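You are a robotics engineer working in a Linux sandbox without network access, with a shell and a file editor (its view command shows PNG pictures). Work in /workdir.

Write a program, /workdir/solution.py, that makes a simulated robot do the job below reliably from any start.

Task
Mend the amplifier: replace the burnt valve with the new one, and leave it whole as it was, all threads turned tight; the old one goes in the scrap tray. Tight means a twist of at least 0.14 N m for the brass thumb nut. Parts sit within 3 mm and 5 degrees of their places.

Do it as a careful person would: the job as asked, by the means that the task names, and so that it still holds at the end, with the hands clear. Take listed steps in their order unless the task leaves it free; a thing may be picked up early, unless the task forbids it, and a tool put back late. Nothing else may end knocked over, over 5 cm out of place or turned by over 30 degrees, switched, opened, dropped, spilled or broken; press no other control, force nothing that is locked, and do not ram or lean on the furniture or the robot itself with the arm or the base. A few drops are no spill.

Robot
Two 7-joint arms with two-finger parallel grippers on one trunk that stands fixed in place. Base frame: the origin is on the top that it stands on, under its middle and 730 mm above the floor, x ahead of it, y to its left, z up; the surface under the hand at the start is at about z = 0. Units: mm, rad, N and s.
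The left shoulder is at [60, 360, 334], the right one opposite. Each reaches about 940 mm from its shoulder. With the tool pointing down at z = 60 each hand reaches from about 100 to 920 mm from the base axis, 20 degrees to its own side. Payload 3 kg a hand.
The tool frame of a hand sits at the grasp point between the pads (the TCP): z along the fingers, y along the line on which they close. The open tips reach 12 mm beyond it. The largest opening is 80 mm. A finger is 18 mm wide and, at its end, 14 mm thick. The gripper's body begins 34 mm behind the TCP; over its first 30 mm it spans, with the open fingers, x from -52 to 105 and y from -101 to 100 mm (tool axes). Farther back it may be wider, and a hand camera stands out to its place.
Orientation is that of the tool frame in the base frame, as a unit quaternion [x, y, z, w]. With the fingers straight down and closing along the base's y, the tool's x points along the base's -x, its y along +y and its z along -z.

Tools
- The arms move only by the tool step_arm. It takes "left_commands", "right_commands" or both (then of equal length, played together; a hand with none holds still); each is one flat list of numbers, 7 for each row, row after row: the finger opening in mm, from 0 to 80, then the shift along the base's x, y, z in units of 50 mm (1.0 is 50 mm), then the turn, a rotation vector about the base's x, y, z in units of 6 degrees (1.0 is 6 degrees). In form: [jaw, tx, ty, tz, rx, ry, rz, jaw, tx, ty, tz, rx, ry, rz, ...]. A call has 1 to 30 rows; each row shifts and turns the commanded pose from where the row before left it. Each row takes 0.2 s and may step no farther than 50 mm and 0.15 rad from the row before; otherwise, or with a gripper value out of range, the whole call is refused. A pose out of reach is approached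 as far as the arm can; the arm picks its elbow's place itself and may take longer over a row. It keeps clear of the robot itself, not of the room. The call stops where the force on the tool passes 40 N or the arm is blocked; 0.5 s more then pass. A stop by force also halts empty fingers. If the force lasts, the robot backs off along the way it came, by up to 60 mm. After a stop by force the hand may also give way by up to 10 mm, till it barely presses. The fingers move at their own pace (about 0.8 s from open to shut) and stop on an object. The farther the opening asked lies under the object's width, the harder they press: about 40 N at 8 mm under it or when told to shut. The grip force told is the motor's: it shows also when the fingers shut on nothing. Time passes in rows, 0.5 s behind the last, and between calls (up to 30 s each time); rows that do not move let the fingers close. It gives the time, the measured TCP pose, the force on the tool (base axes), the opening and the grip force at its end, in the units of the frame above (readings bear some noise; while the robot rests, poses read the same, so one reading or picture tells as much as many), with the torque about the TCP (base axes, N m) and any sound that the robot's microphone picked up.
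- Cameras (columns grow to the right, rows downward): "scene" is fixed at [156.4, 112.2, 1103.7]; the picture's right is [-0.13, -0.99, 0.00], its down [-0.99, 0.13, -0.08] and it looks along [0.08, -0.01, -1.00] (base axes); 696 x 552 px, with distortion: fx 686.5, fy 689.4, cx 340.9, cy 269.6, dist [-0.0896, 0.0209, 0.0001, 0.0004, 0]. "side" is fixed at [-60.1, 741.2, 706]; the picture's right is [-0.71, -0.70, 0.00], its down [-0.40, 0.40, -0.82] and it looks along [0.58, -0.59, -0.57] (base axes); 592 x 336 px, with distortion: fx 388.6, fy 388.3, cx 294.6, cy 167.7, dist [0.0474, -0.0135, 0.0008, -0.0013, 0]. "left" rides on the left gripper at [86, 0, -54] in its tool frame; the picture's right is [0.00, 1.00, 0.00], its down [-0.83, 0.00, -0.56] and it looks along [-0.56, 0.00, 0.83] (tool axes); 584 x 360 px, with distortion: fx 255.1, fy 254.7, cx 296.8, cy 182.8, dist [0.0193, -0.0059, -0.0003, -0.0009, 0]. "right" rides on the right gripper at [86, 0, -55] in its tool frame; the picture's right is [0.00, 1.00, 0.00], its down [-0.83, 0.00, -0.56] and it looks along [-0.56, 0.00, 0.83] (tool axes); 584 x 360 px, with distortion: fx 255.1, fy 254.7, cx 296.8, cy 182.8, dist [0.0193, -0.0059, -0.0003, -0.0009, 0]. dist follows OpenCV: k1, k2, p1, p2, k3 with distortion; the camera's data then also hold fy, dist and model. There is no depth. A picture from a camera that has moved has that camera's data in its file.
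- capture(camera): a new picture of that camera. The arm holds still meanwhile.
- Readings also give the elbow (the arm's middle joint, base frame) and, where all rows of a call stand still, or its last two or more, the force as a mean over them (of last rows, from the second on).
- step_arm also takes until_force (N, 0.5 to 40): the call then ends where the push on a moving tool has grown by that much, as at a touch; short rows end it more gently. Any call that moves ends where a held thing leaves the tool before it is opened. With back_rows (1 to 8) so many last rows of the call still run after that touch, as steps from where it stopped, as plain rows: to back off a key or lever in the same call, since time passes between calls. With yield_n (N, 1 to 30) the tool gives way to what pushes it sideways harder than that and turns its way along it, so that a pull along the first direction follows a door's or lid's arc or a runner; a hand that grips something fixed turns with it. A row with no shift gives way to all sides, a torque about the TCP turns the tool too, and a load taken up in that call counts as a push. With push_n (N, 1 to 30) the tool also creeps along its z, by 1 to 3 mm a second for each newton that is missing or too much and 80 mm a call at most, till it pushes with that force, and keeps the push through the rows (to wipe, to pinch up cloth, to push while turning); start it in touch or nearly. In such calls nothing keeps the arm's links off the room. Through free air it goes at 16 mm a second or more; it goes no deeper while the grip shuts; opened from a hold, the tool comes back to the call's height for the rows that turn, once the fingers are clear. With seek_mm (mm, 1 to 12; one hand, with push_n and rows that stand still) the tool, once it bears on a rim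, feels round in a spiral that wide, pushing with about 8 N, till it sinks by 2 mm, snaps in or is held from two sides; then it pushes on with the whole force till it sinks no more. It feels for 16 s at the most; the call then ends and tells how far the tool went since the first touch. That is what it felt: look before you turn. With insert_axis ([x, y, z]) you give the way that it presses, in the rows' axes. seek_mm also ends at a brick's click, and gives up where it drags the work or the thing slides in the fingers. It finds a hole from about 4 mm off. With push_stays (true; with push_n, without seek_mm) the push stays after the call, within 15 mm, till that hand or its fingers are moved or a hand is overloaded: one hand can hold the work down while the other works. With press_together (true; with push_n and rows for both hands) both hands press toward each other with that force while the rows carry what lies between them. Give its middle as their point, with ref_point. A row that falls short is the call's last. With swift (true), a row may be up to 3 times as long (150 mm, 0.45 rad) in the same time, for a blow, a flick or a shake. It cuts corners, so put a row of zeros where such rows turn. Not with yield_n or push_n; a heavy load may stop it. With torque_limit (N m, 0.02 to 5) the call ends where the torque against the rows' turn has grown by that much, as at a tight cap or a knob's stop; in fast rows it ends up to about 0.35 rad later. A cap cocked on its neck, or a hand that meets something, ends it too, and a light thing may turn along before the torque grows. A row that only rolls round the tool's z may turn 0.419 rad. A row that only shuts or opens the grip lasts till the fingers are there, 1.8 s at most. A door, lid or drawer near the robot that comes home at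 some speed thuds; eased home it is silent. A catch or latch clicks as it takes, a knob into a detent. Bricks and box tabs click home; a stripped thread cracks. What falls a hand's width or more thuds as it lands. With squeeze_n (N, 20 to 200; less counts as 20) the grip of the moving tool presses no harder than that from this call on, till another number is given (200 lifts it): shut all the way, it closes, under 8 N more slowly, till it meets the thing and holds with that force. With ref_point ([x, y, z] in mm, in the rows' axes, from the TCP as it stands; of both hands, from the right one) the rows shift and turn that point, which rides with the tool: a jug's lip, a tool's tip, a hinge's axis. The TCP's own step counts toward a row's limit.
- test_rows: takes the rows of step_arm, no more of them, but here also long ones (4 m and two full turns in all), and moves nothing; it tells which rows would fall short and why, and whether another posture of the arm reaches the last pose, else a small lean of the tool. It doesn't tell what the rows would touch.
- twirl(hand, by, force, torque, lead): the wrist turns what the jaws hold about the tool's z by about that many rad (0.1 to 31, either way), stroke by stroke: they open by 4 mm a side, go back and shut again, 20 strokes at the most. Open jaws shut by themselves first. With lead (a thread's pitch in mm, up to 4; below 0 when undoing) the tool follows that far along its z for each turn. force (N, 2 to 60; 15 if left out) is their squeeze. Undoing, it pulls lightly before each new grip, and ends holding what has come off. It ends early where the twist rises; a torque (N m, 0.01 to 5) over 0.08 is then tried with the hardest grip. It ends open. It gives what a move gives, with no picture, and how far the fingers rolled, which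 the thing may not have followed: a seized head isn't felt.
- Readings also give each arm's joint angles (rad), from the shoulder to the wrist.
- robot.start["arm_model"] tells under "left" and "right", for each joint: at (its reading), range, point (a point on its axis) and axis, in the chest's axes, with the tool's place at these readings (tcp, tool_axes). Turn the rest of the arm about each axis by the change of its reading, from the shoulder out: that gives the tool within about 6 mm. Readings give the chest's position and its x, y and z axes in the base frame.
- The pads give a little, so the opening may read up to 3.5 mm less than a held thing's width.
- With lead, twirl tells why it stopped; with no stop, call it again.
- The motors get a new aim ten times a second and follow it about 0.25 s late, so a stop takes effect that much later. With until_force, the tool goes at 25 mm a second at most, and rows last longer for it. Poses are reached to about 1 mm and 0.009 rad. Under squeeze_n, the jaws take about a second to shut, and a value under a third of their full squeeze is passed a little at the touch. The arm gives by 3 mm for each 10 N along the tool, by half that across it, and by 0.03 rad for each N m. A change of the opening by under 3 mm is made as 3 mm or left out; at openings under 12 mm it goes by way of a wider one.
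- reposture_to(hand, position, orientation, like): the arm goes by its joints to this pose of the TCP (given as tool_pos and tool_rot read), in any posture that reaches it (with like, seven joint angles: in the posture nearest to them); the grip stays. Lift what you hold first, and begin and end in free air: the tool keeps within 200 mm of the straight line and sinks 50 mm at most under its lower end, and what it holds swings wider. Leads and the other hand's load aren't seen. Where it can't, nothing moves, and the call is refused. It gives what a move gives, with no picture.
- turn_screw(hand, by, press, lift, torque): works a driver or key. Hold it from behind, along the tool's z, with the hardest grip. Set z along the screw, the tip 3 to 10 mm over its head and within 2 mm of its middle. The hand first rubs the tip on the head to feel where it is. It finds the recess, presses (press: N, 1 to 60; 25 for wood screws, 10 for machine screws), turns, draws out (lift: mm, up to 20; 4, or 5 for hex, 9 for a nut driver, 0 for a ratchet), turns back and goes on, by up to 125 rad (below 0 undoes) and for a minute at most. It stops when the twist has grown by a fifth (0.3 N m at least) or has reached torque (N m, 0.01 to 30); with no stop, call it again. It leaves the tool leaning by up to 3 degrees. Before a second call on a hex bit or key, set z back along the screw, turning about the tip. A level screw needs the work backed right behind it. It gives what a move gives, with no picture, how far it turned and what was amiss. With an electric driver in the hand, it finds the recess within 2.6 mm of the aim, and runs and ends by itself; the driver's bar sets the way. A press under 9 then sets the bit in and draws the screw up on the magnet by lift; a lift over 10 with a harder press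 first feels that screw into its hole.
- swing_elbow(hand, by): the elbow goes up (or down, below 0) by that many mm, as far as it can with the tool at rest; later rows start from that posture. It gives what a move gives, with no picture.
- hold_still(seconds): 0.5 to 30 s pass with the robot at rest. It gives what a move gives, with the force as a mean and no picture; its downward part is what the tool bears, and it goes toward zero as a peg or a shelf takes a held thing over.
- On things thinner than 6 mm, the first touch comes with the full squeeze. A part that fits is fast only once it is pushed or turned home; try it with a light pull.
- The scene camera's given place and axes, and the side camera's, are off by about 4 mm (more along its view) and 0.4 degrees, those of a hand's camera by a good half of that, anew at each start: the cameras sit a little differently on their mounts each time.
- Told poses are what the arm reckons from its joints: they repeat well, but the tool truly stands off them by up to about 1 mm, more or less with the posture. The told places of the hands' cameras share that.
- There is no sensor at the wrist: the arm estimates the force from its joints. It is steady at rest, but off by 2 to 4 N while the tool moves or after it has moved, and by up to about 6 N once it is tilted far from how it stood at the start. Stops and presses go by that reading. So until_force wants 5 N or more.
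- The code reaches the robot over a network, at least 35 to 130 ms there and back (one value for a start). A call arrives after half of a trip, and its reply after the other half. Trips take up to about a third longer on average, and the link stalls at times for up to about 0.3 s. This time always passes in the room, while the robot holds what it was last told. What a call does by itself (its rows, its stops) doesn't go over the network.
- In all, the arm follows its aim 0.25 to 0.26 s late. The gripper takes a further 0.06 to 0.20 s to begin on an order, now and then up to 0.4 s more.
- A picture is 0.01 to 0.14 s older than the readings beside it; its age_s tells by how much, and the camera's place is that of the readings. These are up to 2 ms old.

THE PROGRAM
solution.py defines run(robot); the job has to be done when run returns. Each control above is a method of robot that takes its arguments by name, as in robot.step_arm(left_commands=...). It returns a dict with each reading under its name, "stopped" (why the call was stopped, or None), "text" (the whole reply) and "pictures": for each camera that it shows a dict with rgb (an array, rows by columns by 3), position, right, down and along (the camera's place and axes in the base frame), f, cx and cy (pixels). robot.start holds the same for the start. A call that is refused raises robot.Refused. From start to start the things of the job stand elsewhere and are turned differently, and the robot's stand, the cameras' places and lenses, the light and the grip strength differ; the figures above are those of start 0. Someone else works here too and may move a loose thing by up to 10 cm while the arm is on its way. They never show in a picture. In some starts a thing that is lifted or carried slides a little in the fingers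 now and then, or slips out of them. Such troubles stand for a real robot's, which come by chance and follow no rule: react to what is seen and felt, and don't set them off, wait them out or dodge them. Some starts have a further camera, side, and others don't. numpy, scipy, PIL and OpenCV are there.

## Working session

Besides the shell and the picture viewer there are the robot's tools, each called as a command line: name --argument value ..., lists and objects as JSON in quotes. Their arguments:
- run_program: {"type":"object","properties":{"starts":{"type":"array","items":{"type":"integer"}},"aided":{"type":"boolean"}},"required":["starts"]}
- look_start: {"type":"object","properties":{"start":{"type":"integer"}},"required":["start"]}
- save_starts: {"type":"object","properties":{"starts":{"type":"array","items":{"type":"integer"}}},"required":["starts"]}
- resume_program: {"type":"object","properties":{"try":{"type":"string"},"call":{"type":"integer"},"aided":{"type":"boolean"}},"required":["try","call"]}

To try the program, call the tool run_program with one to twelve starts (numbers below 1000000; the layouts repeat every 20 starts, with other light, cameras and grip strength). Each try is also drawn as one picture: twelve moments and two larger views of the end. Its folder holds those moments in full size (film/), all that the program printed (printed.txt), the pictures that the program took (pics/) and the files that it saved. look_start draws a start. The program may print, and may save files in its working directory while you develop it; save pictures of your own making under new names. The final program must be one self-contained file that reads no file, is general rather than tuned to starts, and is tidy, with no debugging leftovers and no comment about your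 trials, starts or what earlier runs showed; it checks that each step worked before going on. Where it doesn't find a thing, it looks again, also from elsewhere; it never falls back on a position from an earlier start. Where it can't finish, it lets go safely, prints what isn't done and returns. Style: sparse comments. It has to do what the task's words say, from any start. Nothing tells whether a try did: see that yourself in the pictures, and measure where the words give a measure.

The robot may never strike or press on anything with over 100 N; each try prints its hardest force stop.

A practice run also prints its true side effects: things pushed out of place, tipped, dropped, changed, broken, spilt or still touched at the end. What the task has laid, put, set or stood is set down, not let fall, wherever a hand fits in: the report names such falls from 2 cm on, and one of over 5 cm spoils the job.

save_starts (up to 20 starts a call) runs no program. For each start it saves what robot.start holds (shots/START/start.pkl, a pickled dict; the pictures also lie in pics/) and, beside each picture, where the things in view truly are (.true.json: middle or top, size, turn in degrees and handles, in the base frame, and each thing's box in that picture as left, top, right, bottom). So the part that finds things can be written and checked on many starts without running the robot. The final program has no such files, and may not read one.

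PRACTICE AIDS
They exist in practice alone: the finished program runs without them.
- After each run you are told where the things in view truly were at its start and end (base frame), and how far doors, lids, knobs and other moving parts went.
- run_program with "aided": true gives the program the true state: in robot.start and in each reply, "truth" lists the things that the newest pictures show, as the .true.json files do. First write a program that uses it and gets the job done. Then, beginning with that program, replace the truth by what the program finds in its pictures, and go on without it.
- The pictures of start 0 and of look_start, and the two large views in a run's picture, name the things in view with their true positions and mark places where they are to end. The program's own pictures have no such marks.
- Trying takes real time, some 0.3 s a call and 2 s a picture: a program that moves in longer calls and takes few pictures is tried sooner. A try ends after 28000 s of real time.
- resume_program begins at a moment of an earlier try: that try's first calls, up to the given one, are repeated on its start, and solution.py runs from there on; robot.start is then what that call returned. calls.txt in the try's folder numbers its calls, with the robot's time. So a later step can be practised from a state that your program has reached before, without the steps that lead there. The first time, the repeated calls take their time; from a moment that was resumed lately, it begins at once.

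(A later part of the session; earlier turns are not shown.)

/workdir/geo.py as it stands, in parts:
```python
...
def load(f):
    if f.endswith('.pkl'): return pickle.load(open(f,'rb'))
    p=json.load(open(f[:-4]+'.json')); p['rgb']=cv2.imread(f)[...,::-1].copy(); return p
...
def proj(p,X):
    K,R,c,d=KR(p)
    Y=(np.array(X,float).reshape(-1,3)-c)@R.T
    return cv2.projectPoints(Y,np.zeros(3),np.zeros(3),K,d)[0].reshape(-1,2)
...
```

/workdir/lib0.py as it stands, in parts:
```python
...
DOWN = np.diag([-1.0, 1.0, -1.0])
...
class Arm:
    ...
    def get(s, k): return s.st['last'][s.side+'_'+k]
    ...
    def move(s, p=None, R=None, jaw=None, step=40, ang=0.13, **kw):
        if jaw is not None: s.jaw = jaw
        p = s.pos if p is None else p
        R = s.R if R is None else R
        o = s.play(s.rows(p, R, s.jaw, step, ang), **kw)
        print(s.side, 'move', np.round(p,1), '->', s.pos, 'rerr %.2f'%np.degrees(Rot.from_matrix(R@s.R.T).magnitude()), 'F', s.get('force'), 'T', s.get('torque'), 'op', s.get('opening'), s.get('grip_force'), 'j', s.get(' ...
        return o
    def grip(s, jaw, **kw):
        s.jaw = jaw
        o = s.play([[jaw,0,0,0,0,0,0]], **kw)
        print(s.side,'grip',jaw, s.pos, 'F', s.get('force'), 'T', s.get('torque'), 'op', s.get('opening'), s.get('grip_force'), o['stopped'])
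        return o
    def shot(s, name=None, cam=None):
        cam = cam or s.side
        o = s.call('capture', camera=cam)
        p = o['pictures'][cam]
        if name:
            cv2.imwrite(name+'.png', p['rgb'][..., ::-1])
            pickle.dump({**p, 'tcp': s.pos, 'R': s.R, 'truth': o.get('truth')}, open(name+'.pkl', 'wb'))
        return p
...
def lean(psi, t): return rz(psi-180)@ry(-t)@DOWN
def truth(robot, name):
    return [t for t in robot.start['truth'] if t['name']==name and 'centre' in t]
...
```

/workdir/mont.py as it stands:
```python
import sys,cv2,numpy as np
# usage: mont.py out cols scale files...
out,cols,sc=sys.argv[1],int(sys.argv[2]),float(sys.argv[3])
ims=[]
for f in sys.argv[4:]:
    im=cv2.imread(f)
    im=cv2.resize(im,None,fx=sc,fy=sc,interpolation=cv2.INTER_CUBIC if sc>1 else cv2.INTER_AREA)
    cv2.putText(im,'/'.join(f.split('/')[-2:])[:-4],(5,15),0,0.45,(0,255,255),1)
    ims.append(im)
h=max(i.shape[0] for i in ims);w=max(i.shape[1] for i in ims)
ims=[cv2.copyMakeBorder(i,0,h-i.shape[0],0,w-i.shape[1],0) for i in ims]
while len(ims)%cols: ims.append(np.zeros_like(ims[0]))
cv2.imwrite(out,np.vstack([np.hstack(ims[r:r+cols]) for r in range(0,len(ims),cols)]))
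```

```bash
cd /workdir; for d in $(ls -d runs/* | tail -2); do echo $d; grep -B1 -E "LIMIT" $d/printed.txt | cut -c1-330; done
```

```text
runs/003_start0
right move [352. 249.  80.] -> [351.7 257.4 250.7] rerr 50.19 F [0.1, 0.4, 0.2] T [0.05, 0.08, 0.08] op 31.9 0.0 j [1.791, 1.018, -1.004, 1.108, 0.353, 1.642, 2.075] None []
LIMIT 1 30 -1 115.19222856448084 None
--
right move [352. 249.  80.] -> [351.7 257.4 250.7] rerr 49.81 F [0.1, 0.4, 0.2] T [0.04, 0.07, 0.08] op 31.9 0.0 j [1.791, 1.018, -1.004, 1.108, 0.353, 1.642, 2.075] None []
LIMIT 1 30 1 115.19222856448084 None
--
right move [352. 249.  80.] -> [351.7 257.4 250.7] rerr 51.13 F [0.1, 0.4, 0.3] T [0.04, 0.07, 0.08] op 31.9 0.0 j [1.791, 1.018, -1.004, 1.108, 0.353, 1.642, 2.075] None []
LIMIT 1 40 -1 115.19222856448084 None
--
right move [352. 249.  80.] -> [351.7 257.4 250.7] rerr 50.71 F [0.1, 0.5, 0.2] T [0.04, 0.07, 0.08] op 31.9 0.1 j [1.791, 1.018, -1.004, 1.108, 0.353, 1.642, 2.075] None []
LIMIT 1 40 1 115.19222856448084 None
--
left move [352.   1.  80.] -> [350.2   0.   80.2] rerr 15.13 F [-2.9, -0.7, 0.1] T [0.17, -0.29, 0.02] op 31.9 0.0 j [-0.853, -0.784, 2.051, 2.501, 0.449, 0.4, 1.393] stopped in row 17 (left hand): the force on the tool changed by as much as was asked; the commanded pose now lies on the row's line, as far along as the tool got [
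LIMIT -1 30 -1 210.12860023985263 stopped in row 17 (left hand): the force on the tool changed by as much as was asked; the commanded pose now lies on the row's line, as far along as the tool got
--
left move [352.   1.  80.] -> [351.6   1.   79.9] rerr 30.04 F [-0.2, -1.8, -0.4] T [0.12, -0.01, 0.14] op 31.9 0.1 j [-1.011, -0.915, 2.018, 2.189, 0.569, 1.061, 2.072] None []
LIMIT -1 30 1 264.9646556247453 None
--
left move [352.   1.  80.] -> [350.9  -1.3  80.3] rerr 7.07 F [-1.1, 0.2, 1.9] T [0.05, 0.1, 0.06] op 31.9 0.0 j [-0.813, -0.826, 2.039, 2.546, 0.105, 0.281, 1.627] stopped in row 21 (left hand): the force on the tool changed by as much as was asked; the commanded pose now lies on the row's line, as far along as the tool got []
LIMIT -1 40 -1 202.0671008601355 stopped in row 21 (left hand): the force on the tool changed by as much as was asked; the commanded pose now lies on the row's line, as far along as the tool got
--
left move [352.   1.  80.] -> [351.9   1.3  79.9] rerr 43.51 F [-2.0, 0.1, 1.0] T [0.06, -0.09, -0.01] op 31.9 0.1 j [-1.002, -0.908, 2.075, 2.18, 0.321, 1.021, 2.07] None []
LIMIT -1 40 1 251.49410210474306 None
runs/003_start3
right move [352. 149.  80.] -> [352.2 148.6  80.4] rerr 50.20 F [1.2, 1.2, 2.8] T [-0.03, 0.21, -0.19] op 31.5 0.0 j [1.939, 0.948, -0.902, 1.777, 0.349, 1.086, 2.065] None []
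LIMIT 1 30 -1 115.2035997851202 None
--
right move [352. 149.  80.] -> [350.5 150.1  80.1] rerr 15.03 F [0.3, 0.8, 2.2] T [0.08, 0.25, -0.1] op 31.5 0.0 j [2.025, 0.838, -0.883, 2.023, 0.175, 0.658, 1.672] stopped in row 17 (right hand): the force on the tool changed by as much as was asked; the commanded pose now lies on the row's line, as far along as the tool got [
LIMIT 1 30 1 149.97059823848534 stopped in row 17 (right hand): the force on the tool changed by as much as was asked; the commanded pose now lies on the row's line, as far along as the tool got
--
right move [352. 149.  80.] -> [352.4 164.1 171.1] rerr 49.78 F [1.0, 1.2, 2.8] T [0.08, 0.26, -0.19] op 31.5 0.1 j [1.991, 0.906, -1.023, 1.656, 0.271, 1.325, 2.072] None []
LIMIT 1 40 -1 114.44645194980689 None
--
right move [352. 149.  80.] -> [350.3 151.8  93.3] rerr 6.15 F [1.0, 1.9, 1.4] T [0.01, 0.36, -0.32] op 31.5 0.0 j [2.142, 0.887, -0.967, 2.075, 0.019, 0.581, 1.709] stopped in row 22 (right hand): the force on the tool changed by as much as was asked; the commanded pose now lies on the row's line, as far along as the tool got [
LIMIT 1 40 1 158.86185364775332 stopped in row 22 (right hand): the force on the tool changed by as much as was asked; the commanded pose now lies on the row's line, as far along as the tool got
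--
left move [352. -99.  80.] -> [ 350.  -100.3   80.2] rerr 14.37 F [0.5, -0.4, 0.9] T [-0.04, 0.08, -0.04] op 32.2 0.1 j [-0.977, -0.85, 2.145, 2.201, 0.326, 0.565, 1.536] stopped in row 18 (left hand): the force on the tool changed by as much as was asked; the commanded pose now lies on the row's line, as far along as the tool g
LIMIT -1 30 -1 209.3647128450225 stopped in row 18 (left hand): the force on the tool changed by as much as was asked; the commanded pose now lies on the row's line, as far along as the tool got
--
left move [352. -99.  80.] -> [351.7 -98.5  79.8] rerr 43.96 F [-1.6, 0.6, -1.5] T [0.04, -0.21, -0.26] op 32.2 0.1 j [-1.126, -0.923, 2.162, 1.932, 0.417, 1.063, 2.073] None []
LIMIT -1 30 1 251.04420138774603 None
--
left move [352. -99.  80.] -> [ 350.8 -100.5   88.2] rerr 7.11 F [-0.5, -0.4, -1.0] T [0.16, -0.2, -0.05] op 32.2 0.0 j [-0.935, -0.848, 2.128, 2.243, 0.007, 0.489, 1.721] stopped in row 21 (left hand): the force on the tool changed by as much as was asked; the commanded pose now lies on the row's line, as far along as the tool 
LIMIT -1 40 -1 202.10910321548153 stopped in row 21 (left hand): the force on the tool changed by as much as was asked; the commanded pose now lies on the row's line, as far along as the tool got
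--
left move [352. -99.  80.] -> [351.8 -99.7  82.5] rerr 58.04 F [-2.2, -1.4, 1.0] T [0.18, -0.25, -0.2] op 32.2 0.1 j [-1.115, -0.904, 2.218, 1.943, 0.14, 1.012, 2.075] None []
LIMIT -1 40 1 236.9655919291333 None
```

```bash
cd /workdir; cat > kin.py <<'EOF'
import numpy as np, pickle
from scipy.spatial.transform import Rotation as Rot
from scipy.optimize import least_squares
from lib0 import *
S=pickle.load(open('/workdir/shots/0/start.pkl','rb'))
def rot(a,t):
    K=np.array([[0,-a[2],a[1]],[a[2],0,-a[0]],[-a[1],a[0],0]]); return np.eye(3)+np.sin(t)*K+(1-np.cos(t))*K@K
class Kin:
    def __init__(s,side):
        m=S['arm_model'][side]; o=np.array(S['chest position'])
        s.at=np.array(m['at']); s.lo,s.hi=np.array(m['range']).T; s.pt=np.array(m['point'])+o
        s.ax=np.array(m['axis']); s.ax/=np.linalg.norm(s.ax,axis=1)[:,None]; s.tcp=np.array(m['tcp'])+o; s.R=np.array(m['tool_axes']).T
    def fk(s,q):
        R=np.eye(3);t=np.zeros(3);P=[];A=[]
        for i in range(7):
            P.append(R@s.pt[i]+t);A.append(R@s.ax[i])
            Q=rot(s.ax[i],q[i]-s.at[i]); t=t+R@(s.pt[i]-Q@s.pt[i]); R=R@Q
        return R@s.tcp+t,R@s.R,np.array(P),np.array(A)
    def ik(s,p,R,q0,push=0.0,it=60):
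        q=np.array(q0,float)
        for k in range(it):
            x,Rc,P,A=s.fk(q)
            e=np.r_[(p-x)/300,Rot.from_matrix(R@Rc.T).as_rotvec()]
            J=np.r_[np.cross(A,x-P).T/300,A.T]
            Ji=J.T@np.linalg.inv(J@J.T+1e-4*np.eye(6))
            d=Ji@e
            if push and k<it-10:
                g=np.exp(-(q-s.lo)/.2)-np.exp(-(s.hi-q)/.2)
                d+=(np.eye(7)-Ji@J)@g*push
            d*=min(1,.3/max(np.abs(d).max(),1e-9))
            q=np.clip(q+d,s.lo,s.hi)
            if not push and np.abs(e).max()<1e-4: break
        return q,np.abs(e).max()
    def margin(s,q): return np.minimum(q-s.lo,s.hi-q)
EOF
python3 -c "
from kin import *
np.set_printoptions(precision=2,suppress=True,linewidth=200)
K={k:Kin(k) for k in('left','right')}
print(K['left'].fk([-0.948, -0.918, 2.054, 2.229, 0.321, 0.937, 1.986])[0])
for side,s in(('left',1),('right',-1)):
  k=K[side]
  for y0 in (25,75,125):
    for t in (30,40):
      q=k.at
      q,e=k.ik(np.array([352,y0+s*124,200.]),DOWN,q)
      for phi in (0,30,55,0):
        q,e=k.ik(np.array([352,y0+s*124,80.]),lean(180-s*(90-phi),t),q)
        q2,e2=k.ik(np.array([352,y0+s*124,80.]),lean(180-s*(90-phi),t),q,push=.5,it=200)
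        print(side,y0,t,phi,q,'%.3f'%e,'m %.2f'%k.margin(q).min(),'|',q2,'%.3f'%e2,'m %.2f'%k.margin(q2).min(),k.fk(q2)[2][3].round())
"
```

```text
[352.01   1.38  80.14]
left 25 30 0 [ 1.19  0.11 -0.57  2.77  1.67  0.48 -2.54] 0.000 m 0.27 | [ 1.15  0.1  -0.53  2.77  1.67  0.47 -2.54] 0.000 m 0.27 [140. 283. 641.]
left 25 30 30 [ 1.25  0.12 -0.54  2.74  2.32  0.3  -2.6 ] 0.000 m 0.30 | [ 1.26  0.12 -0.54  2.74  2.32  0.3  -2.6 ] 0.000 m 0.30 [134. 269. 639.]
left 25 30 55 [ 1.59  0.21 -0.83  2.67  2.86  0.2  -2.65] 0.001 m 0.00 | [ 2.2   0.53 -1.23  2.76  2.47  0.39 -1.91] 0.000 m 0.27 [ 14. 166. 592.]
left 25 30 0 [ 1.35  0.12 -0.73  2.77  1.68  0.5  -2.54] 0.000 m 0.27 | [ 1.28  0.11 -0.67  2.77  1.67  0.49 -2.54] 0.000 m 0.27 [137. 278. 641.]
left 25 40 0 [ 2.08 -0.8  -1.85  2.94  0.39 -0.16 -1.88] 0.000 m 0.09 | [ 2.24 -0.53 -1.8   2.76  1.62  0.14 -2.83] 0.000 m 0.28 [232. 447. 598.]
left 25 40 30 [ 2.42 -0.79 -2.13  3.04  0.08 -0.58 -1.12] 0.173 m 0.00 | [ 2.41 -0.8  -2.12  3.04  0.09 -0.58 -1.13] 0.173 m 0.00 [299. 478. 523.]
left 25 40 55 [ 2.86 -0.61 -2.32  3.04  0.29 -0.58 -0.45] 0.492 m 0.00 | [ 2.86 -0.63 -2.27  3.04  0.32 -0.58 -0.51] 0.488 m 0.00 [299. 363. 557.]
left 25 40 0 [ 2.14 -0.73 -2.18  2.91 -0.73 -0.16 -1.01] 0.000 m 0.13 | [ 1.92 -1.04 -2.16  2.76 -1.63  0.17 -0.33] 0.000 m 0.28 [226. 613. 456.]
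left 75 30 0 [ 1.98 -0.53 -1.7   2.96  0.65 -0.03 -2.01] 0.000 m 0.07 | [ 2.2  -0.22 -1.76  2.84  1.44  0.26 -2.57] 0.000 m 0.19 [175. 380. 639.]
left 75 30 30 [ 2.16 -0.75 -1.83  3.04  0.57 -0.58 -1.49] 0.008 m 0.00 | [ 2.21 -0.61 -1.93  3.04  0.3  -0.54 -1.23] 0.067 m 0.00 [245. 479. 576.]
left 75 30 55 [ 2.86 -0.41 -2.4   3.04  0.2  -0.58 -0.44] 0.154 m 0.00 | [ 2.7  -0.49 -2.22  3.04  0.33 -0.58 -0.58] 0.184 m 0.00 [261. 382. 590.]
left 75 30 0 [ 1.95 -0.61 -2.11  2.92 -0.99  0.01 -0.8 ] 0.000 m 0.12 | [ 1.71 -0.98 -2.02  2.84 -1.51  0.38 -0.47] 0.000 m 0.20 [173. 630. 480.]
left 75 40 0 [ 1.84 -0.74 -1.85  2.99  0.22 -0.04 -1.86] 0.000 m 0.04 | [ 2.1  -0.3  -1.8   2.84  1.48  0.38 -2.75] 0.000 m 0.20 [186. 417. 630.]
left 75 40 30 [ 2.09 -0.88 -2.03  3.04  0.15 -0.58 -1.41] 0.047 m 0.00 | [ 2.13 -0.83 -2.08  3.04  0.06 -0.58 -1.32] 0.044 m 0.00 [259. 542. 519.]
left 75 40 55 [ 2.73 -0.63 -2.37  3.04  0.12 -0.58 -0.58] 0.422 m 0.00 | [ 2.63 -0.69 -2.27  3.04  0.17 -0.58 -0.68] 0.425 m 0.00 [302. 423. 544.]
left 75 40 0 [ 1.84 -0.8  -2.14  2.93 -0.88  0.01 -1.06] 0.000 m 0.11 | [ 1.64 -1.1  -2.12  2.84 -1.45  0.32 -0.68] 0.000 m 0.19 [152. 656. 439.]
left 125 30 0 [ 1.72 -0.5  -1.67  3.01  0.45  0.07 -1.98] 0.000 m 0.03 | [ 1.97 -0.06 -1.69  2.89  1.38  0.46 -2.62] 0.000 m 0.15 [146. 353. 649.]
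left 125 30 30 [ 1.88 -0.84 -1.72  3.04  0.78 -0.53 -1.85] 0.042 m 0.00 | [ 1.88 -0.78 -1.74  3.04  0.68 -0.5  -1.75] 0.073 m 0.00 [208. 557. 549.]
left 125 30 55 [ 2.4  -0.5  -2.18  3.04  0.19 -0.58 -0.72] 0.099 m 0.00 | [ 2.4  -0.5  -2.18  3.04  0.19 -0.58 -0.72] 0.099 m 0.00 [248. 440. 589.]
left 125 30 0 [ 1.68 -0.6  -1.96  2.99 -0.66  0.09 -1.21] 0.000 m 0.05 | [ 1.46 -1.05 -1.99  2.88 -1.42  0.51 -0.72] 0.000 m 0.15 [102. 657. 463.]
left 125 40 0 [ 1.62 -0.68 -1.8   3.    0.26  0.11 -2.01] 0.000 m 0.03 | [ 1.97 -0.16 -1.84  2.88  1.36  0.55 -2.75] 0.000 m 0.16 [161. 394. 643.]
left 125 40 30 [ 1.72 -1.07 -1.83  3.04  0.6  -0.58 -2.  ] 0.095 m 0.00 | [ 1.75 -0.91 -1.91  3.04  0.3  -0.53 -1.71] 0.162 m 0.00 [183. 609. 506.]
left 125 40 55 [ 2.21 -0.83 -2.18  3.04  0.12 -0.58 -1.02] 0.288 m 0.00 | [ 2.27 -0.77 -2.24  3.04  0.06 -0.58 -0.94] 0.299 m 0.00 [276. 515. 524.]
left 125 40 0 [ 1.59 -0.76 -1.98  2.99 -0.46  0.13 -1.52] 0.000 m 0.05 | [ 1.39 -1.15 -2.07  2.88 -1.3   0.48 -0.94] 0.000 m 0.15 [ 75. 673. 426.]
right 25 30 0 [ 1.23  0.16 -0.48  2.69  1.74  0.45 -2.47] 0.000 m 0.35 | [ 1.17  0.16 -0.42  2.69  1.74  0.44 -2.48] 0.000 m 0.35 [ 140. -259.  634.]
right 25 30 30 [ 1.3   0.19 -0.46  2.64  2.38  0.26 -2.53] 0.000 m 0.40 | [ 1.6   0.23 -0.75  2.66  2.33  0.31 -2.42] 0.000 m 0.38 [ 112. -227.  628.]
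right 25 30 55 [ 1.69  0.31 -0.8   2.57  2.86  0.15 -2.5 ] 0.000 m 0.00 | [ 2.22  0.6  -1.14  2.67  2.41  0.34 -1.72] 0.000 m 0.37 [  -6. -149.  575.]
right 25 30 0 [ 1.38  0.18 -0.63  2.69  1.74  0.48 -2.47] 0.000 m 0.34 | [ 1.3   0.17 -0.55  2.69  1.74  0.46 -2.47] 0.000 m 0.35 [ 135. -254.  634.]
right 25 40 0 [ 2.32 -0.78 -2.01  2.9   0.01 -0.26 -1.45] 0.000 m 0.14 | [ 2.29 -0.96 -1.77  2.8   0.97 -0.32 -2.29] 0.000 m 0.24 [ 297. -509.  501.]
right 25 40 30 [ 2.75 -0.69 -2.24  2.97  0.05 -0.58 -0.85] 0.212 m 0.00 | [ 2.66 -0.77 -2.14  2.97  0.16 -0.58 -1.  ] 0.219 m 0.00 [ 316. -415.  529.]
right 25 40 55 [ 2.86 -0.67 -2.23  2.97  0.46 -0.58 -0.45] 0.524 m 0.00 | [ 2.86 -0.68 -2.2   2.97  0.48 -0.58 -0.48] 0.523 m 0.00 [ 306. -361.  548.]
right 25 40 0 [ 2.37 -0.73 -2.16  2.88 -0.43 -0.27 -1.09] 0.000 m 0.16 | [ 2.41 -0.71 -2.23  2.86 -0.61 -0.27 -0.94] 0.000 m 0.18 [ 285. -474.  542.]
right 75 30 0 [ 0.67  0.21  0.18  2.59  1.75  0.31 -2.43] 0.000 m 0.45 | [ 0.69  0.21  0.16  2.59  1.75  0.31 -2.43] 0.000 m 0.45 [ 164. -257.  626.]
right 75 30 30 [ 0.82  0.25  0.07  2.48  2.59  0.13 -2.74] 0.000 m 0.28 | [ 1.75  0.33 -0.78  2.56  2.3   0.3  -2.24] 0.000 m 0.47 [  89. -193.  613.]
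right 75 30 55 [ 1.69  0.39 -0.71  2.44  2.86  0.08 -2.39] 0.000 m 0.00 | [ 2.2   0.64 -1.05  2.55  2.33  0.28 -1.56] 0.000 m 0.48 [ -13. -138.  562.]
right 75 30 0 [ 1.32  0.23 -0.47  2.6   1.77  0.44 -2.39] 0.000 m 0.44 | [ 1.27  0.23 -0.42  2.6   1.77  0.42 -2.39] 0.000 m 0.44 [ 135. -232.  625.]
right 75 40 0 [ 0.94  0.21 -0.18  2.62  1.93  0.55 -2.64] 0.000 m 0.42 | [ 0.86  0.21 -0.1   2.61  1.93  0.54 -2.65] 0.000 m 0.42 [ 161. -255.  626.]
right 75 40 30 [ 1.03  0.21 -0.19  2.59  2.7   0.38 -2.85] 0.000 m 0.16 | [ 2.06  0.47 -1.09  2.65  2.51  0.58 -2.34] 0.000 m 0.35 [  40. -169.  598.]
right 75 40 55 [ 2.18  0.62 -1.08  2.56  2.86  0.32 -2.11] 0.000 m 0.00 | [ 2.45  0.98 -1.16  2.63  2.59  0.49 -1.49] 0.000 m 0.28 [-107. -123.  484.]
right 75 40 0 [ 1.99  0.54 -1.19  2.66  2.01  0.95 -2.45] 0.000 m 0.38 | [ 1.54  0.28 -0.77  2.63  1.95  0.69 -2.57] 0.000 m 0.40 [ 121. -217.  621.]
right 125 30 0 [-0.24  0.6   1.06  2.67  0.5  -0.22 -1.43] 0.000 m 0.36 | [-0.25  0.66  1.17  2.57  1.1  -0.24 -1.99] 0.000 m 0.34 [ 292. -340.  563.]
right 125 30 30 [-0.01  0.63  0.99  2.67  0.7  -0.58 -1.02] 0.003 m 0.00 | [ 0.49  0.4   0.36  2.74  0.02 -0.48 -0.28] 0.000 m 0.09 [ 218. -244.  595.]
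right 125 30 55 [ 0.6   0.46  0.52  2.64  0.84 -0.58 -0.45] 0.011 m 0.00 | [ 1.47  0.42 -0.48  2.73  0.09 -0.45  0.37] 0.000 m 0.13 [ 118. -169.  593.]
right 125 30 0 [-0.16  0.53  0.8   2.68 -0.37 -0.22 -0.69] 0.000 m 0.36 | [-0.03  0.52  0.56  2.58 -1.05 -0.24 -0.07] 0.000 m 0.34 [ 278. -323.  574.]
right 125 40 0 [-0.45  0.88  1.17  2.7   0.45 -0.37 -1.62] 0.000 m 0.21 | [-0.42  0.82  1.09  2.72  0.19 -0.35 -1.38] 0.000 m 0.22 [ 324. -398.  522.]
right 125 40 30 [ 0.13  0.61  0.71  2.76  0.16 -0.58 -0.58] 0.164 m 0.00 | [ 0.35  0.53  0.47  2.77 -0.   -0.58 -0.37] 0.140 m 0.00 [ 258. -248.  569.]
right 125 40 55 [ 1.25  0.5  -0.19  2.74  0.34 -0.58  0.18] 0.126 m 0.00 | [ 1.72  0.61 -0.7   2.76  0.01 -0.58  0.61] 0.110 m 0.00 [  79. -122.  557.]
right 125 40 0 [ 0.26  0.55  0.22  2.56 -1.09 -0.58 -0.04] 0.002 m 0.00 | [-0.32  0.71  0.88  2.71 -0.35 -0.36 -0.88] 0.000 m 0.22 [ 314. -377.  538.]
```

```bash
cd /workdir; r=runs/003_start0; python3 mont.py v/m.png 2 1.5 $r/n-1_30.png $r/n-1_40.png runs/003_start3/n1_30.png runs/003_start3/l1_30_1.png
```

```text
(no output)
```

View /workdir/v/m.png

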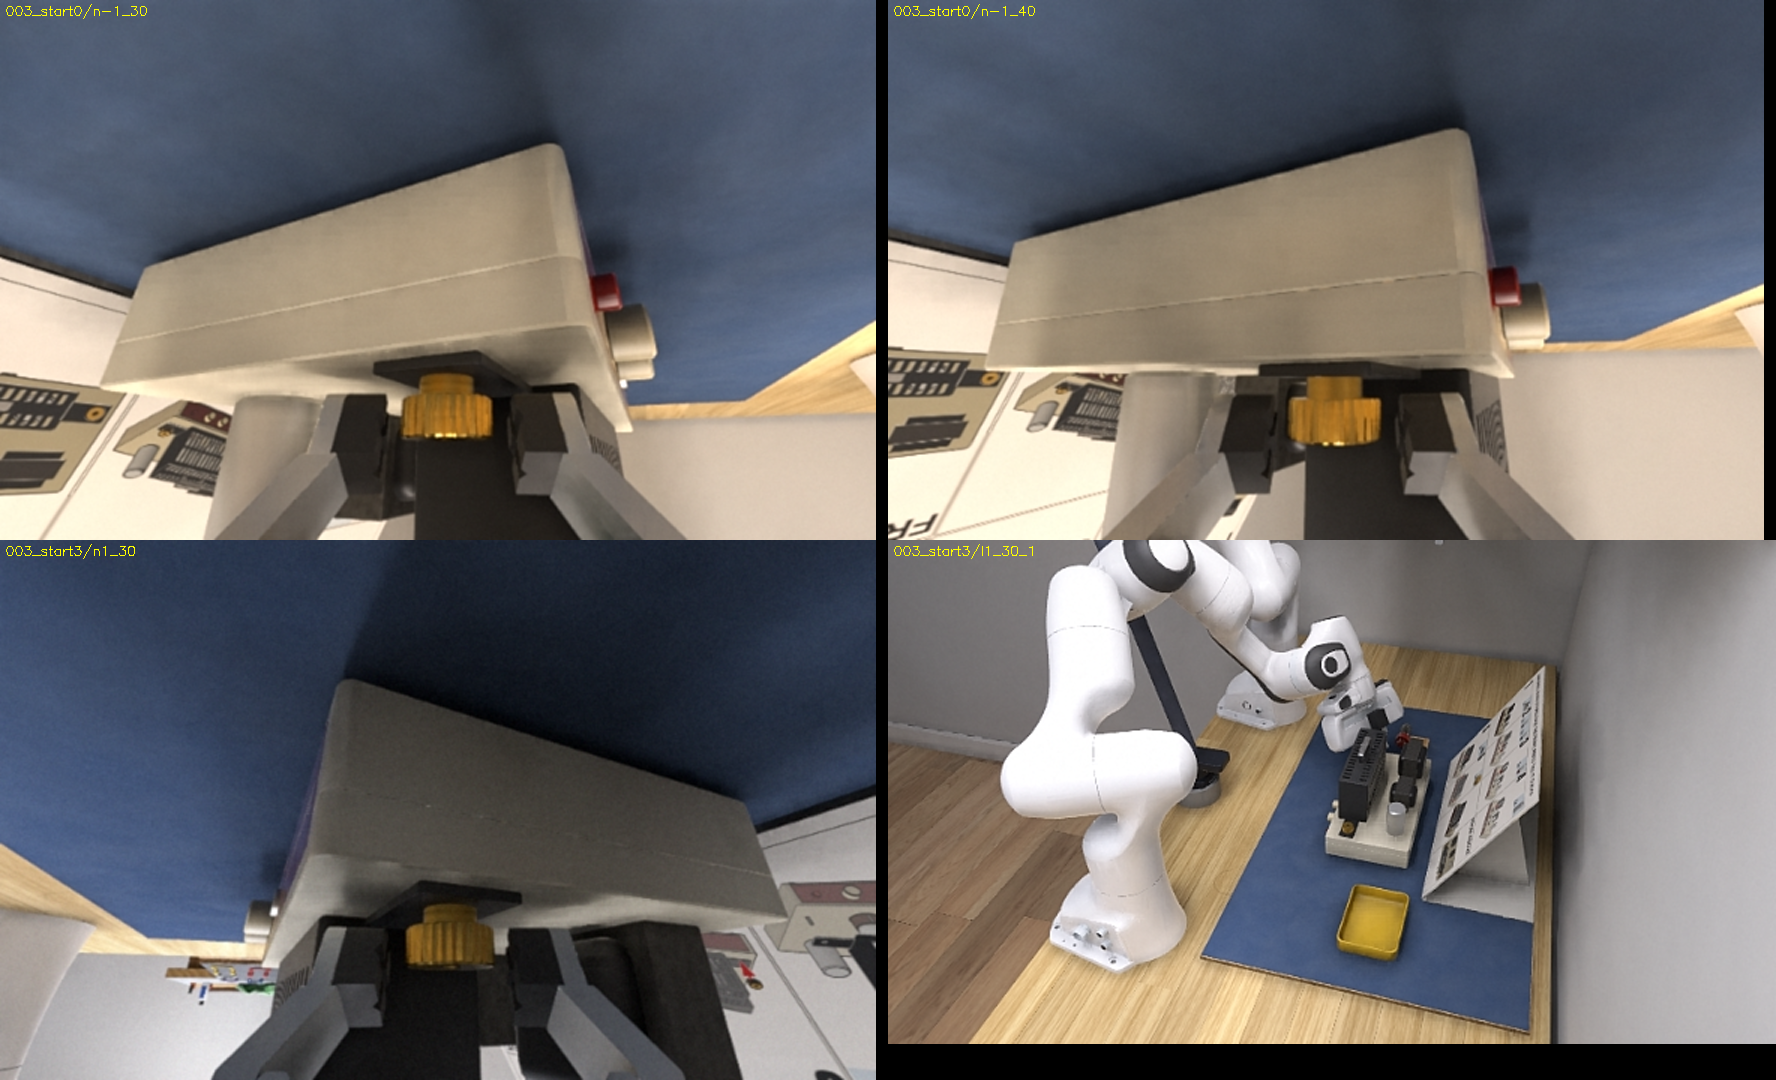

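```bash
cd /workdir; cat > body.py <<'EOF'
def run(robot):
    st = {'last': dict(robot.start)}
    L, Rr = Arm(robot,'left',st), Arm(robot,'right',st)
    c = np.array(truth(robot,'valve cage')[0]['centre'])
    arm, other, s = L,Rr,-1
    other.move([400,s*580,400], DOWN)
    nut = np.array([c[0]+.3,c[1]+s*124,80.])
    a0,a1=215,255
    arm.move([400,c[1],330], DOWN)
    arm.move(nut+[0,0,220], lean(235,30))
    arm.move(nut+[0,s*20,110], lean(235,30), jaw=32)
    arm.move(nut+[0,0,30], lean(235,30), step=20)
    arm.move(nut, lean(235,30), until_force=6)
    for k in range(45):
        arm.move(nut, lean(a0,30), jaw=30)
        if k%3==0: arm.shot('u%02d'%k)
        o=arm.grip(0, squeeze_n=40)
        o=arm.move(nut, lean(a1,30), ang=0.1)
        if k<2: print(o['text'])
        if k%3==2:
            o=arm.move(nut+[0,0,3], until_force=8)
            if arm.get('force')[2]>-4 and not o['stopped']:
                o=arm.move(nut+[0,0,7], until_force=8)
                if not o['stopped'] and arm.get('force')[2]>-5:
                    print('FREE',k); arm.shot('free'); break
            arm.move(nut)
            nut[2]+=0.3
        arm.grip(30)
    arm.move(nut+[0,0,30]); arm.shot('up')
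EOF
cat lib0.py body.py > solution.py
```

```text
(no output)
```

run_program --starts '[0]' --aided true

```text
start 0: the program ran to its end; ended at 268 s after 192 calls; force stops 0; side effects: none; picture: runs/004_start0/film.png
truly, at the start (base frame, mm): valve cage middle [352.0, 125.0, 117.0], turned -90.0 degrees; new valve middle [389.0, 397.0, 25.0], turned -123.0 degrees; output valve middle [352.0, 125.0, 93.0], turned -90.0 degrees; rectifier valve middle [352.0, 69.0, 90.0], turned -90.0 degrees; valve shield middle [352.0, 181.0, 98.0], turned -90.0 degrees; brass thumb nut middle [352.0, 249.0, 70.0], turned -90.0 degrees; brass thumb nut middle [352.0, 1.0, 70.0], turned -90.0 degrees; scrap tray top [439.0, -165.0, 14.0], turned -90.0 degrees; leaflet middle [604.0, 125.0, 143.0], turned -90.0 degrees; scrap tray middle [439.0, -165.0, 24.0], turned -90.0 degrees; amplifier chassis middle [385.0, 125.0, 66.0], turned -90.0 degrees
truly, at the end (base frame, mm): valve cage middle [354.0, 124.0, 117.0], turned -90.0 degrees; new valve middle [389.0, 397.0, 25.0], turned -123.0 degrees; output valve middle [353.0, 124.0, 93.0], turned -90.0 degrees; rectifier valve middle [353.0, 68.0, 90.0], turned -90.0 degrees; valve shield middle [353.0, 180.0, 98.0], turned -90.0 degrees; brass thumb nut middle [353.0, 248.0, 70.0], turned -90.0 degrees; brass thumb nut middle [354.0, 0.0, 73.0], turned -134.0 degrees; scrap tray top [440.0, -165.0, 14.0], turned -90.0 degrees; amplifier chassis middle [386.0, 125.0, 66.0], turned -90.0 degrees; blue job board middle [440.0, 125.0, 13.0], turned -90.0 degrees; scrap tray middle [440.0, -165.0, 24.0], turned -90.0 degrees; leaflet middle [604.0, 125.0, 143.0], turned -90.0 degrees
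 now lies on the row's line, as far along as the tool got []
left move [352.3   1.   83. ] -> [351.8   1.5  81.6] rerr 0.00 F [0.8, -3.3, -5.8] T [0.08, 0.01, 0.12] op 20.8 40.2 j [-0.951, -0.922, 2.0, 2.239, 0.56, 0.974, 1.939] None []
left grip 30 [352.2   1.9  80.4] F [0.1, -1.4, 0.2] T [0.08, 0.06, 0.16] op 29.6 0.1 None
left move [352.3   1.   83.3] -> [352.2   0.9  86.4] rerr 0.34 F [-1.3, -1.0, 0.9] T [0.07, -0.03, 0.13] op 29.6 0.0 j [-0.84, -0.801, 2.018, 2.473, 0.463, 0.487, 1.438] None []
left grip 0 [352.2   1.   86.3] F [-1.6, 0.4, 1.1] T [0.04, -0.07, 0.1] op 20.8 40.1 None
left move [352.3   1.   83.3] -> [351.8   1.3  86.4] rerr 0.52 F [-4.3, 2.0, 10.4] T [0.09, -0.1, 0.21] op 20.8 40.2 j [-0.942, -0.922, 1.986, 2.236, 0.553, 0.988, 1.937] None []
left grip 30 [351.8   1.3  86.4] F [-1.0, -1.5, 0.2] T [0.02, -0.07, 0.21] op 29.8 0.0 None
left move [352.3   1.   83.3] -> [351.9   0.5  80.2] rerr 0.50 F [0.3, 0.2, 0.0] T [-0.01, -0.05, 0.15] op 29.8 0.0 j [-0.855, -0.806, 2.04, 2.473, 0.487, 0.466, 1.433] None []
left grip 0 [352.6   1.2  80. ] F [-1.5, 2.0, 0.7] T [0.14, -0.17, 0.17] op 21.0 40.0 None
left move [352.3   1.   83.3] -> [351.9   1.7  79.9] rerr 0.34 F [-1.8, -2.7, -10.5] T [0.39, -0.09, 0.2] op 21.0 39.8 j [-0.951, -0.932, 2.0, 2.234, 0.572, 0.981, 1.93] None []
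left grip 30 [352.    1.6  80. ] F [-0.8, -2.8, 0.6] T [0.22, -0.09, 0.16] op 30.0 0.1 None
left move [352.3   1.   83.3] -> [ 3.528e+02 -3.000e-01  8.690e+01] rerr 0.31 F [-1.4, -1.8, 1.9] T [0.19, 0.01, 0.17] op 30.0 0.1 j [-0.838, -0.808, 2.014, 2.47, 0.48, 0.487, 1.424] None []
left grip 0 [352.7   1.1  86.6] F [-6.0, 2.0, 1.3] T [0.4, -0.14, 0.2] op 20.6 40.2 None
left move [352.3   1.   83.3] -> [352.1   1.8  86.6] rerr 0.27 F [-6.5, 6.5, 12.7] T [0.26, 0.04, 0.1] op 20.6 39.7 j [-0.951, -0.901, 1.995, 2.243, 0.539, 0.972, 1.95] None []
left move [352.3   1.   86.3] -> [352.1   1.8  86.6] rerr 0.00 F [-7.9, 8.8, 13.1] T [0.23, 0.03, 0.09] op 20.6 39.7 j [-0.951, -0.902, 1.995, 2.243, 0.539, 0.972, 1.95] None []
left move [352.3   1.   90.3] -> [352.1   1.8  86.6] rerr 0.11 F [-9.4, 9.8, 5.3] T [0.25, -0.19, 0.09] op 20.6 40.1 j [-0.939, -0.927, 1.983, 2.239, 0.569, 0.99, 1.93] None []
FREE 35
left move [352.3   1.  113.3] -> [353.6  -2.7 113.8] rerr 0.54 F [-1.2, 0.0, -0.7] T [0.12, -0.1, 0.02] op 0.0 30.4 j [-0.887, -0.925, 1.902, 2.236, 0.567, 1.042, 1.908] stopped in row 1 (left hand): the held thing left the tool; the commanded pose is now the measured one []
```

```bash
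cd /workdir; d=$(ls -d runs/* | tail -1); echo $d; sed -E 's/ j \[[^]]*\]//' $d/printed.txt | grep -vE "^(right_|chest|left_(j|e|tool_r))" | cut -c1-200 | head -80; ls $d
```

```text
runs/004_start0
right move [ 400 -580  400] -> [ 400.3 -580.5  400.7] rerr 0.28 F [0.3, 0.9, 0.9] T [0.07, 0.02, -0.01] op 80.0 0.2 None []
left move [400. 125. 330.] -> [399.2 124.8 329.8] rerr 0.26 F [0.6, -0.9, -2.3] T [0.1, 0.13, 0.06] op 80.0 0.1 None []
left move [352.3   1.  300. ] -> [353.3   1.1 300.4] rerr 0.46 F [-2.3, 0.8, 1.6] T [-0.13, -0.09, 0.06] op 80.0 0.0 None []
left move [352.3 -19.  190. ] -> [351.8 -18.9 190.2] rerr 0.33 F [-3.5, 0.2, 3.0] T [-0.05, -0.23, 0.02] op 31.9 0.1 None []
left move [352.3   1.  110. ] -> [352.6   0.8 110.4] rerr 0.47 F [-1.2, -1.1, 1.3] T [0.01, -0.07, 0.22] op 31.9 0.0 None []
left move [352.3   1.   80. ] -> [352.5   1.3  79.3] rerr 0.41 F [-0.7, 0.2, 0.5] T [0.02, 0.02, 0.18] op 31.9 0.1 None []
left move [352.3   1.   80. ] -> [3.509e+02 1.000e-01 8.060e+01] rerr 0.30 F [-1.2, 0.9, -0.3] T [-0.01, -0.01, 0.07] op 29.0 0.1 None []
left grip 0 [3.52e+02 1.00e-01 8.04e+01] F [-2.8, 0.8, 0.2] T [-0.06, -0.09, 0.05] op 20.8 39.9 None
left move [352.3   1.   80. ] -> [352.2  -0.   80.4] rerr 0.26 F [-0.2, -3.8, 2.7] T [0.2, -0.36, 0.02] op 20.8 40.0 None []
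time_s: 17.0
left_tool_pos: [352.2, -0.0, 80.4]
left_force: [-0.2, -3.8, 2.7]
left_torque: [0.2, -0.36, 0.02]
left_opening: 20.8
left_grip_force: 40.0
left joints allow a turn about the tool's z of: [6.109, 0.0]
left grip 30 [352.1  -0.   80.4] F [-3.7, -1.7, 0.9] T [0.2, -0.3, 0.04] op 30.7 0.1 None
left move [352.3   1.   80. ] -> [351.2   2.4  79.3] rerr 0.53 F [-1.4, -1.2, 2.2] T [-0.03, -0.04, 0.04] op 30.4 0.0 None []
left grip 0 [ 3.516e+02 -3.000e-01  7.960e+01] F [1.0, -6.1, -0.2] T [-0.09, -0.04, -0.06] op 20.6 40.2 None
left move [352.3   1.   80. ] -> [352.   -0.4  79.8] rerr 0.25 F [2.1, -9.3, 0.1] T [-0.21, 0.07, 0.05] op 20.6 39.7 None []
time_s: 23.3
left_tool_pos: [352.0, -0.4, 79.8]
left_force: [2.1, -9.3, 0.1]
left_torque: [-0.21, 0.07, 0.05]
left_opening: 20.6
left_grip_force: 39.7
left joints allow a turn about the tool's z of: [6.109, 0.0]
left grip 30 [352.   -0.4  79.8] F [-0.8, 0.7, 0.1] T [-0.15, 0.02, 0.05] op 30.7 0.1 None
left move [352.3   1.   80. ] -> [351.6   3.2  80.6] rerr 0.49 F [-5.6, -5.5, 1.5] T [0.19, -0.05, 0.22] op 30.2 0.2 None []
left grip 0 [352.9   1.1  80.7] F [1.2, -8.8, 0.6] T [0.07, -0.07, 0.11] op 21.0 40.1 None
left move [352.3   1.   80. ] -> [352.4   1.8  80.9] rerr 0.35 F [-1.0, -8.6, 5.9] T [-0.13, 0.09, 0.09] op 20.8 39.9 None []
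left move [352.3   1.   83. ] -> [352.4   1.8  80.9] rerr 0.22 F [-0.7, -8.1, -0.4] T [-0.06, 0.07, 0.07] op 20.8 39.9 None []
left move [352.3   1.   87. ] -> [352.4   1.9  80.9] rerr 0.11 F [-0.5, -3.7, 0.6] T [-0.05, 0.1, 0.11] op 20.8 40.1 stopped in row 1 (left hand): the force on the tool changed by as much as was asked
left move [352.3   1.   80. ] -> [352.4   1.9  80.9] rerr 0.29 F [-0.7, -5.4, 1.0] T [-0.09, 0.14, 0.13] op 20.8 39.6 None []
left grip 30 [352.4   1.8  80.9] F [-0.7, -1.0, 1.0] T [-0.03, 0.14, 0.15] op 29.6 0.0 None
left move [352.3   1.   80.3] -> [352.2   2.9  80.5] rerr 0.32 F [-3.1, -2.2, 0.3] T [0.27, -0.21, 0.1] op 29.6 0.1 None []
left grip 0 [353.    1.4  80.8] F [1.1, -3.7, 0.8] T [-0.05, 0.01, 0.09] op 21.0 40.4 None
left move [352.3   1.   80.3] -> [352.4   1.9  81.2] rerr 0.31 F [-0.9, -0.6, 6.7] T [0.22, -0.08, 0.17] op 21.0 39.9 None []
left grip 30 [352.4   1.9  81.1] F [-1.0, -2.0, -0.3] T [0.15, -0.03, 0.19] op 30.0 0.1 None
left move [352.3   1.   80.3] -> [351.2   1.5  78.8] rerr 0.52 F [-2.2, 0.6, 0.4] T [0.04, -0.2, 0.01] op 30.0 0.0 None []
left grip 0 [351.7   0.4  79.2] F [0.7, -2.8, 1.2] T [-0.02, -0.13, 0.01] op 20.8 40.4 None
left move [352.3   1.   80.3] -> [352.    0.4  79.3] rerr 0.29 F [0.3, -6.7, -1.3] T [0.18, 0.12, 0.23] op 20.8 40.3 None []
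left grip 30 [3.52e+02 3.00e-01 7.93e+01] F [0.5, -2.3, 0.8] T [0.18, 0.17, 0.23] op 30.7 0.1 None
left move [352.3   1.   80.3] -> [352.3   2.6  81.3] rerr 0.37 F [-1.5, -1.2, 2.4] T [-0.01, 0.15, 0.16] op 30.7 0.0 None []
left grip 0 [352.9   1.3  81.8] F [2.8, -3.7, 1.1] T [-0.04, 0.23, 0.1] op 20.6 40.5 None
left move [352.3   1.   80.3] -> [352.2   1.9  82. ] rerr 0.35 F [-2.3, -2.9, 4.9] T [0.16, -0.02, 0.06] op 20.6 40.2 None []
left move [352.3   1.   83.3] -> [352.2   1.9  82. ] rerr 0.25 F [-3.1, -4.0, 2.7] T [0.13, 0.02, 0.05] op 20.6 40.1 None []
left move [352.3   1.   87.3] -> [352.2   1.9  82. ] rerr 0.19 F [-2.4, -2.2, 0.9] T [0.09, -0.05, 0.02] op 20.6 39.8 stopped in row 1 (left hand): the force on the tool changed by as much as was aske
left move [352.3   1.   80.3] -> [352.3   1.8  82. ] rerr 0.00 F [-2.7, 3.0, 8.8] T [0.07, -0.05, 0.05] op 20.6 40.1 None []
left grip 30 [352.2   1.8  81.9] F [-2.4, -1.6, 0.6] T [0.07, -0.13, 0.01] op 30.7 0.0 None
left move [352.3   1.   80.6] -> [352.6   0.9  79. ] rerr 0.32 F [-2.4, 1.2, -0.8] T [-0.02, -0.21, -0.03] op 30.7 0.0 None []
left grip 0 [351.8   0.6  79. ] F [-2.3, 1.4, -0.5] T [-0.03, -0.06, 0.01] op 21.0 40.4 None
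left move [352.3   1.   80.6] -> [352.    0.5  79.2] rerr 0.23 F [-4.7, -3.3, 1.6] T [-0.08, -0.22, 0.02] op 21.0 40.2 None []
left grip 30 [353.1   1.5  80.1] F [-3.1, -2.0, 0.9] T [0.13, -0.22, -0.09] op 30.0 0.1 None
left move [352.3   1.   80.6] -> [3.517e+02 3.000e-01 8.110e+01] rerr 0.15 F [-0.5, 0.2, 1.1] T [0.05, 0.08, 0.07] op 30.0 0.1 None []
left grip 0 [352.4   1.1  80.8] F [-1.8, -0.2, 0.5] T [0.04, -0.14, 0.01] op 20.8 40.2 None
left move [352.3   1.   80.6] -> [352.1   1.4  80.9] rerr 0.29 F [-3.9, 3.0, -0.5] T [0.11, -0.25, 0.13] op 20.8 40.0 None []
left grip 30 [352.2   0.6  81. ] F [-1.0, 0.7, -1.0] T [-0.01, -0.12, 0.12] op 29.8 0.0 None
left move [352.3   1.   80.6] -> [352.    0.8  80.3] rerr 0.39 F [0.2, 1.5, 1.7] T [-0.14, 0.23, 0.11] op 29.8 0.1 None []
left grip 0 [352.1   0.8  80.3] F [0.4, 1.6, 2.1] T [-0.13, 0.28, 0.09] op 20.6 39.9 None
left move [352.3   1.   80.6] -> [352.    1.   80.4] rerr 0.17 F [-4.2, -1.4, 1.6] T [0.03, -0.1, 0.21] op 20.6 40.4 None []
left move [352.3   1.   83.6] -> [352.    1.   80.4] rerr 0.30 F [-2.2, -1.8, 1.5] T [0.02, -0.05, 0.2] op 20.6 40.4 stopped in row 1 (left hand): the force on the tool changed by as much as was asked
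left move [352.3   1.   80.6] -> [352.    1.   80.4] rerr 0.15 F [-5.5, -0.8, 2.0] T [0.02, -0.1, 0.19] op 20.6 39.3 None []
left grip 30 [352.    1.   80.4] F [-1.7, -1.5, 1.4] T [0.02, -0.06, 0.19] op 30.7 0.1 None
left move [352.3   1.   80.9] -> [352.9   1.   81.3] rerr 0.21 F [-1.6, -0.5, -0.6] T [0.09, -0.14, 0.11] op 30.7 0.2 None []
left grip 0 [353.3   1.8  81.1] F [-2.4, 2.8, 0.4] T [0.0, -0.13, 0.08] op 21.0 39.5 None
left move [352.3   1.   80.9] -> [352.3   2.3  81.2] rerr 0.29 F [-3.2, 5.7, 1.0] T [0.13, -0.11, 0.12] op 21.0 40.1 None []
left grip 30 [352.2   2.4  81.2] F [-1.1, -1.3, -0.1] T [0.17, -0.05, 0.11] op 29.8 0.1 None
left move [352.3   1.   80.9] -> [ 3.528e+02 -3.000e-01  8.070e+01] rerr 0.30 F [0.0, -0.5, 0.0] T [0.11, 0.02, 0.19] op 29.8 0.0 None []
left grip 0 [352.3   0.9  80.6] F [-2.9, 1.6, 1.4] T [0.23, 0.04, 0.09] op 21.0 39.9 None
left move [352.3   1.   80.9] -> [352.    1.   80.7] rerr 0.25 F [-5.4, 6.4, 2.1] T [0.16, 0.08, 0.04] op 21.0 39.9 None []
left grip 30 [352.    1.   80.7] F [-0.3, -0.4, -0.3] T [0.13, 0.12, 0.07] op 29.8 0.1 None
left move [352.3   1.   80.9] -> [353.3  -1.5  80.9] rerr 0.34 F [-0.8, 0.2, 2.3] T [0.0, 0.07, 0.04] op 29.8 0.0 None []
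left grip 0 [352.4   0.9  80.3] F [-3.4, 3.5, 1.0] T [0.28, -0.04, 0.06] op 20.6 39.8 None
left move [352.3   1.   80.9] -> [352.1   1.2  80.4] rerr 0.38 F [-4.7, 6.4, 3.2] T [-0.1, 0.08, 0.1] op 20.6 40.4 None []
left move [352.3   1.   83.9] -> [352.1   1.2  80.4] rerr 0.00 F [-3.8, 4.4, 5.1] T [-0.14, -0.01, 0.13] op 20.6 39.8 stopped in row 1 (left hand): the force on the tool changed by as much as was aske
left move [352.3   1.   80.9] -> [352.1   1.1  80.5] rerr 0.11 F [-3.8, 6.6, 5.5] T [-0.16, 0.02, 0.13] op 20.6 39.7 None []
left grip 30 [352.    1.1  80.4] F [-0.2, 0.0, 2.4] T [-0.09, 0.02, 0.12] op 30.7 0.0 None
left move [352.3   1.   81.2] -> [354.1  -1.1  81.9] rerr 0.58 F [-3.4, -1.5, 1.2] T [0.08, -0.22, 0.07] op 30.7 0.0 None []
left grip 0 [353.5   1.5  81.3] F [-4.6, 6.7, 1.9] T [0.09, 0.06, 0.13] op 20.8 40.3 None
calls.txt
film
film.png
free.pkl
free.png
pics
printed.txt
solution.py
u00.pkl
u00.png
u03.pkl
u03.png
u06.pkl
u06.png
u09.pkl
u09.png
u12.pkl
u12.png
u15.pkl
u15.png
u18.pkl
u18.png
u21.pkl
u21.png
u24.pkl
u24.png
u27.pkl
u27.png
u30.pkl
u30.png
u33.pkl
u33.png
up.pkl
up.png
```

```bash
cd /workdir; python3 -c "
from geo import *
import glob
ims=[]
for f in sorted(glob.glob('runs/004_start0/u[0-9]*.pkl'))+['runs/004_start0/free.pkl','runs/004_start0/up.pkl']:
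    p=load(f)
    # rectify on the vertical plane through the nut
    c=np.array([352.5,1,70.]); r=np.array(p['right']); r[2]=0; r/=np.linalg.norm(r)
    a=np.arange(-22,22,1/8); z=np.arange(92,56,-1/8)
    X=c*[1,1,0]+a[None,:,None]*r+z[:,None,None]*np.array([0,0,1.])
    uv=proj(p,X).reshape(len(z),len(a),2).astype(np.float32)
    im=cv2.remap(p['rgb'],uv[...,0],uv[...,1],cv2.INTER_CUBIC)[...,::-1].copy()
    for zz in range(60,92,5):
        y=int((92-zz)*8); cv2.line(im,(0,y),(25,y),(0,255,0),1); cv2.putText(im,str(zz),(26,y+4),0,.35,(0,255,0))
    cv2.putText(im,f.split('/')[-1][:-4],(150,15),0,.5,(0,255,255)); ims.append(im)
while len(ims)%5: ims.append(ims[0]*0)
cv2.imwrite('v/m.png',np.vstack([np.hstack(ims[i:i+5]) for i in range(0,len(ims),5)]))
"; tail -5 runs/004_start0/calls.txt | cut -c1-200
```

```text
188 265.6 s step_arm
189 266.5 s step_arm
190 266.6 s capture
191 267.5 s step_arm
192 267.6 s capture
```

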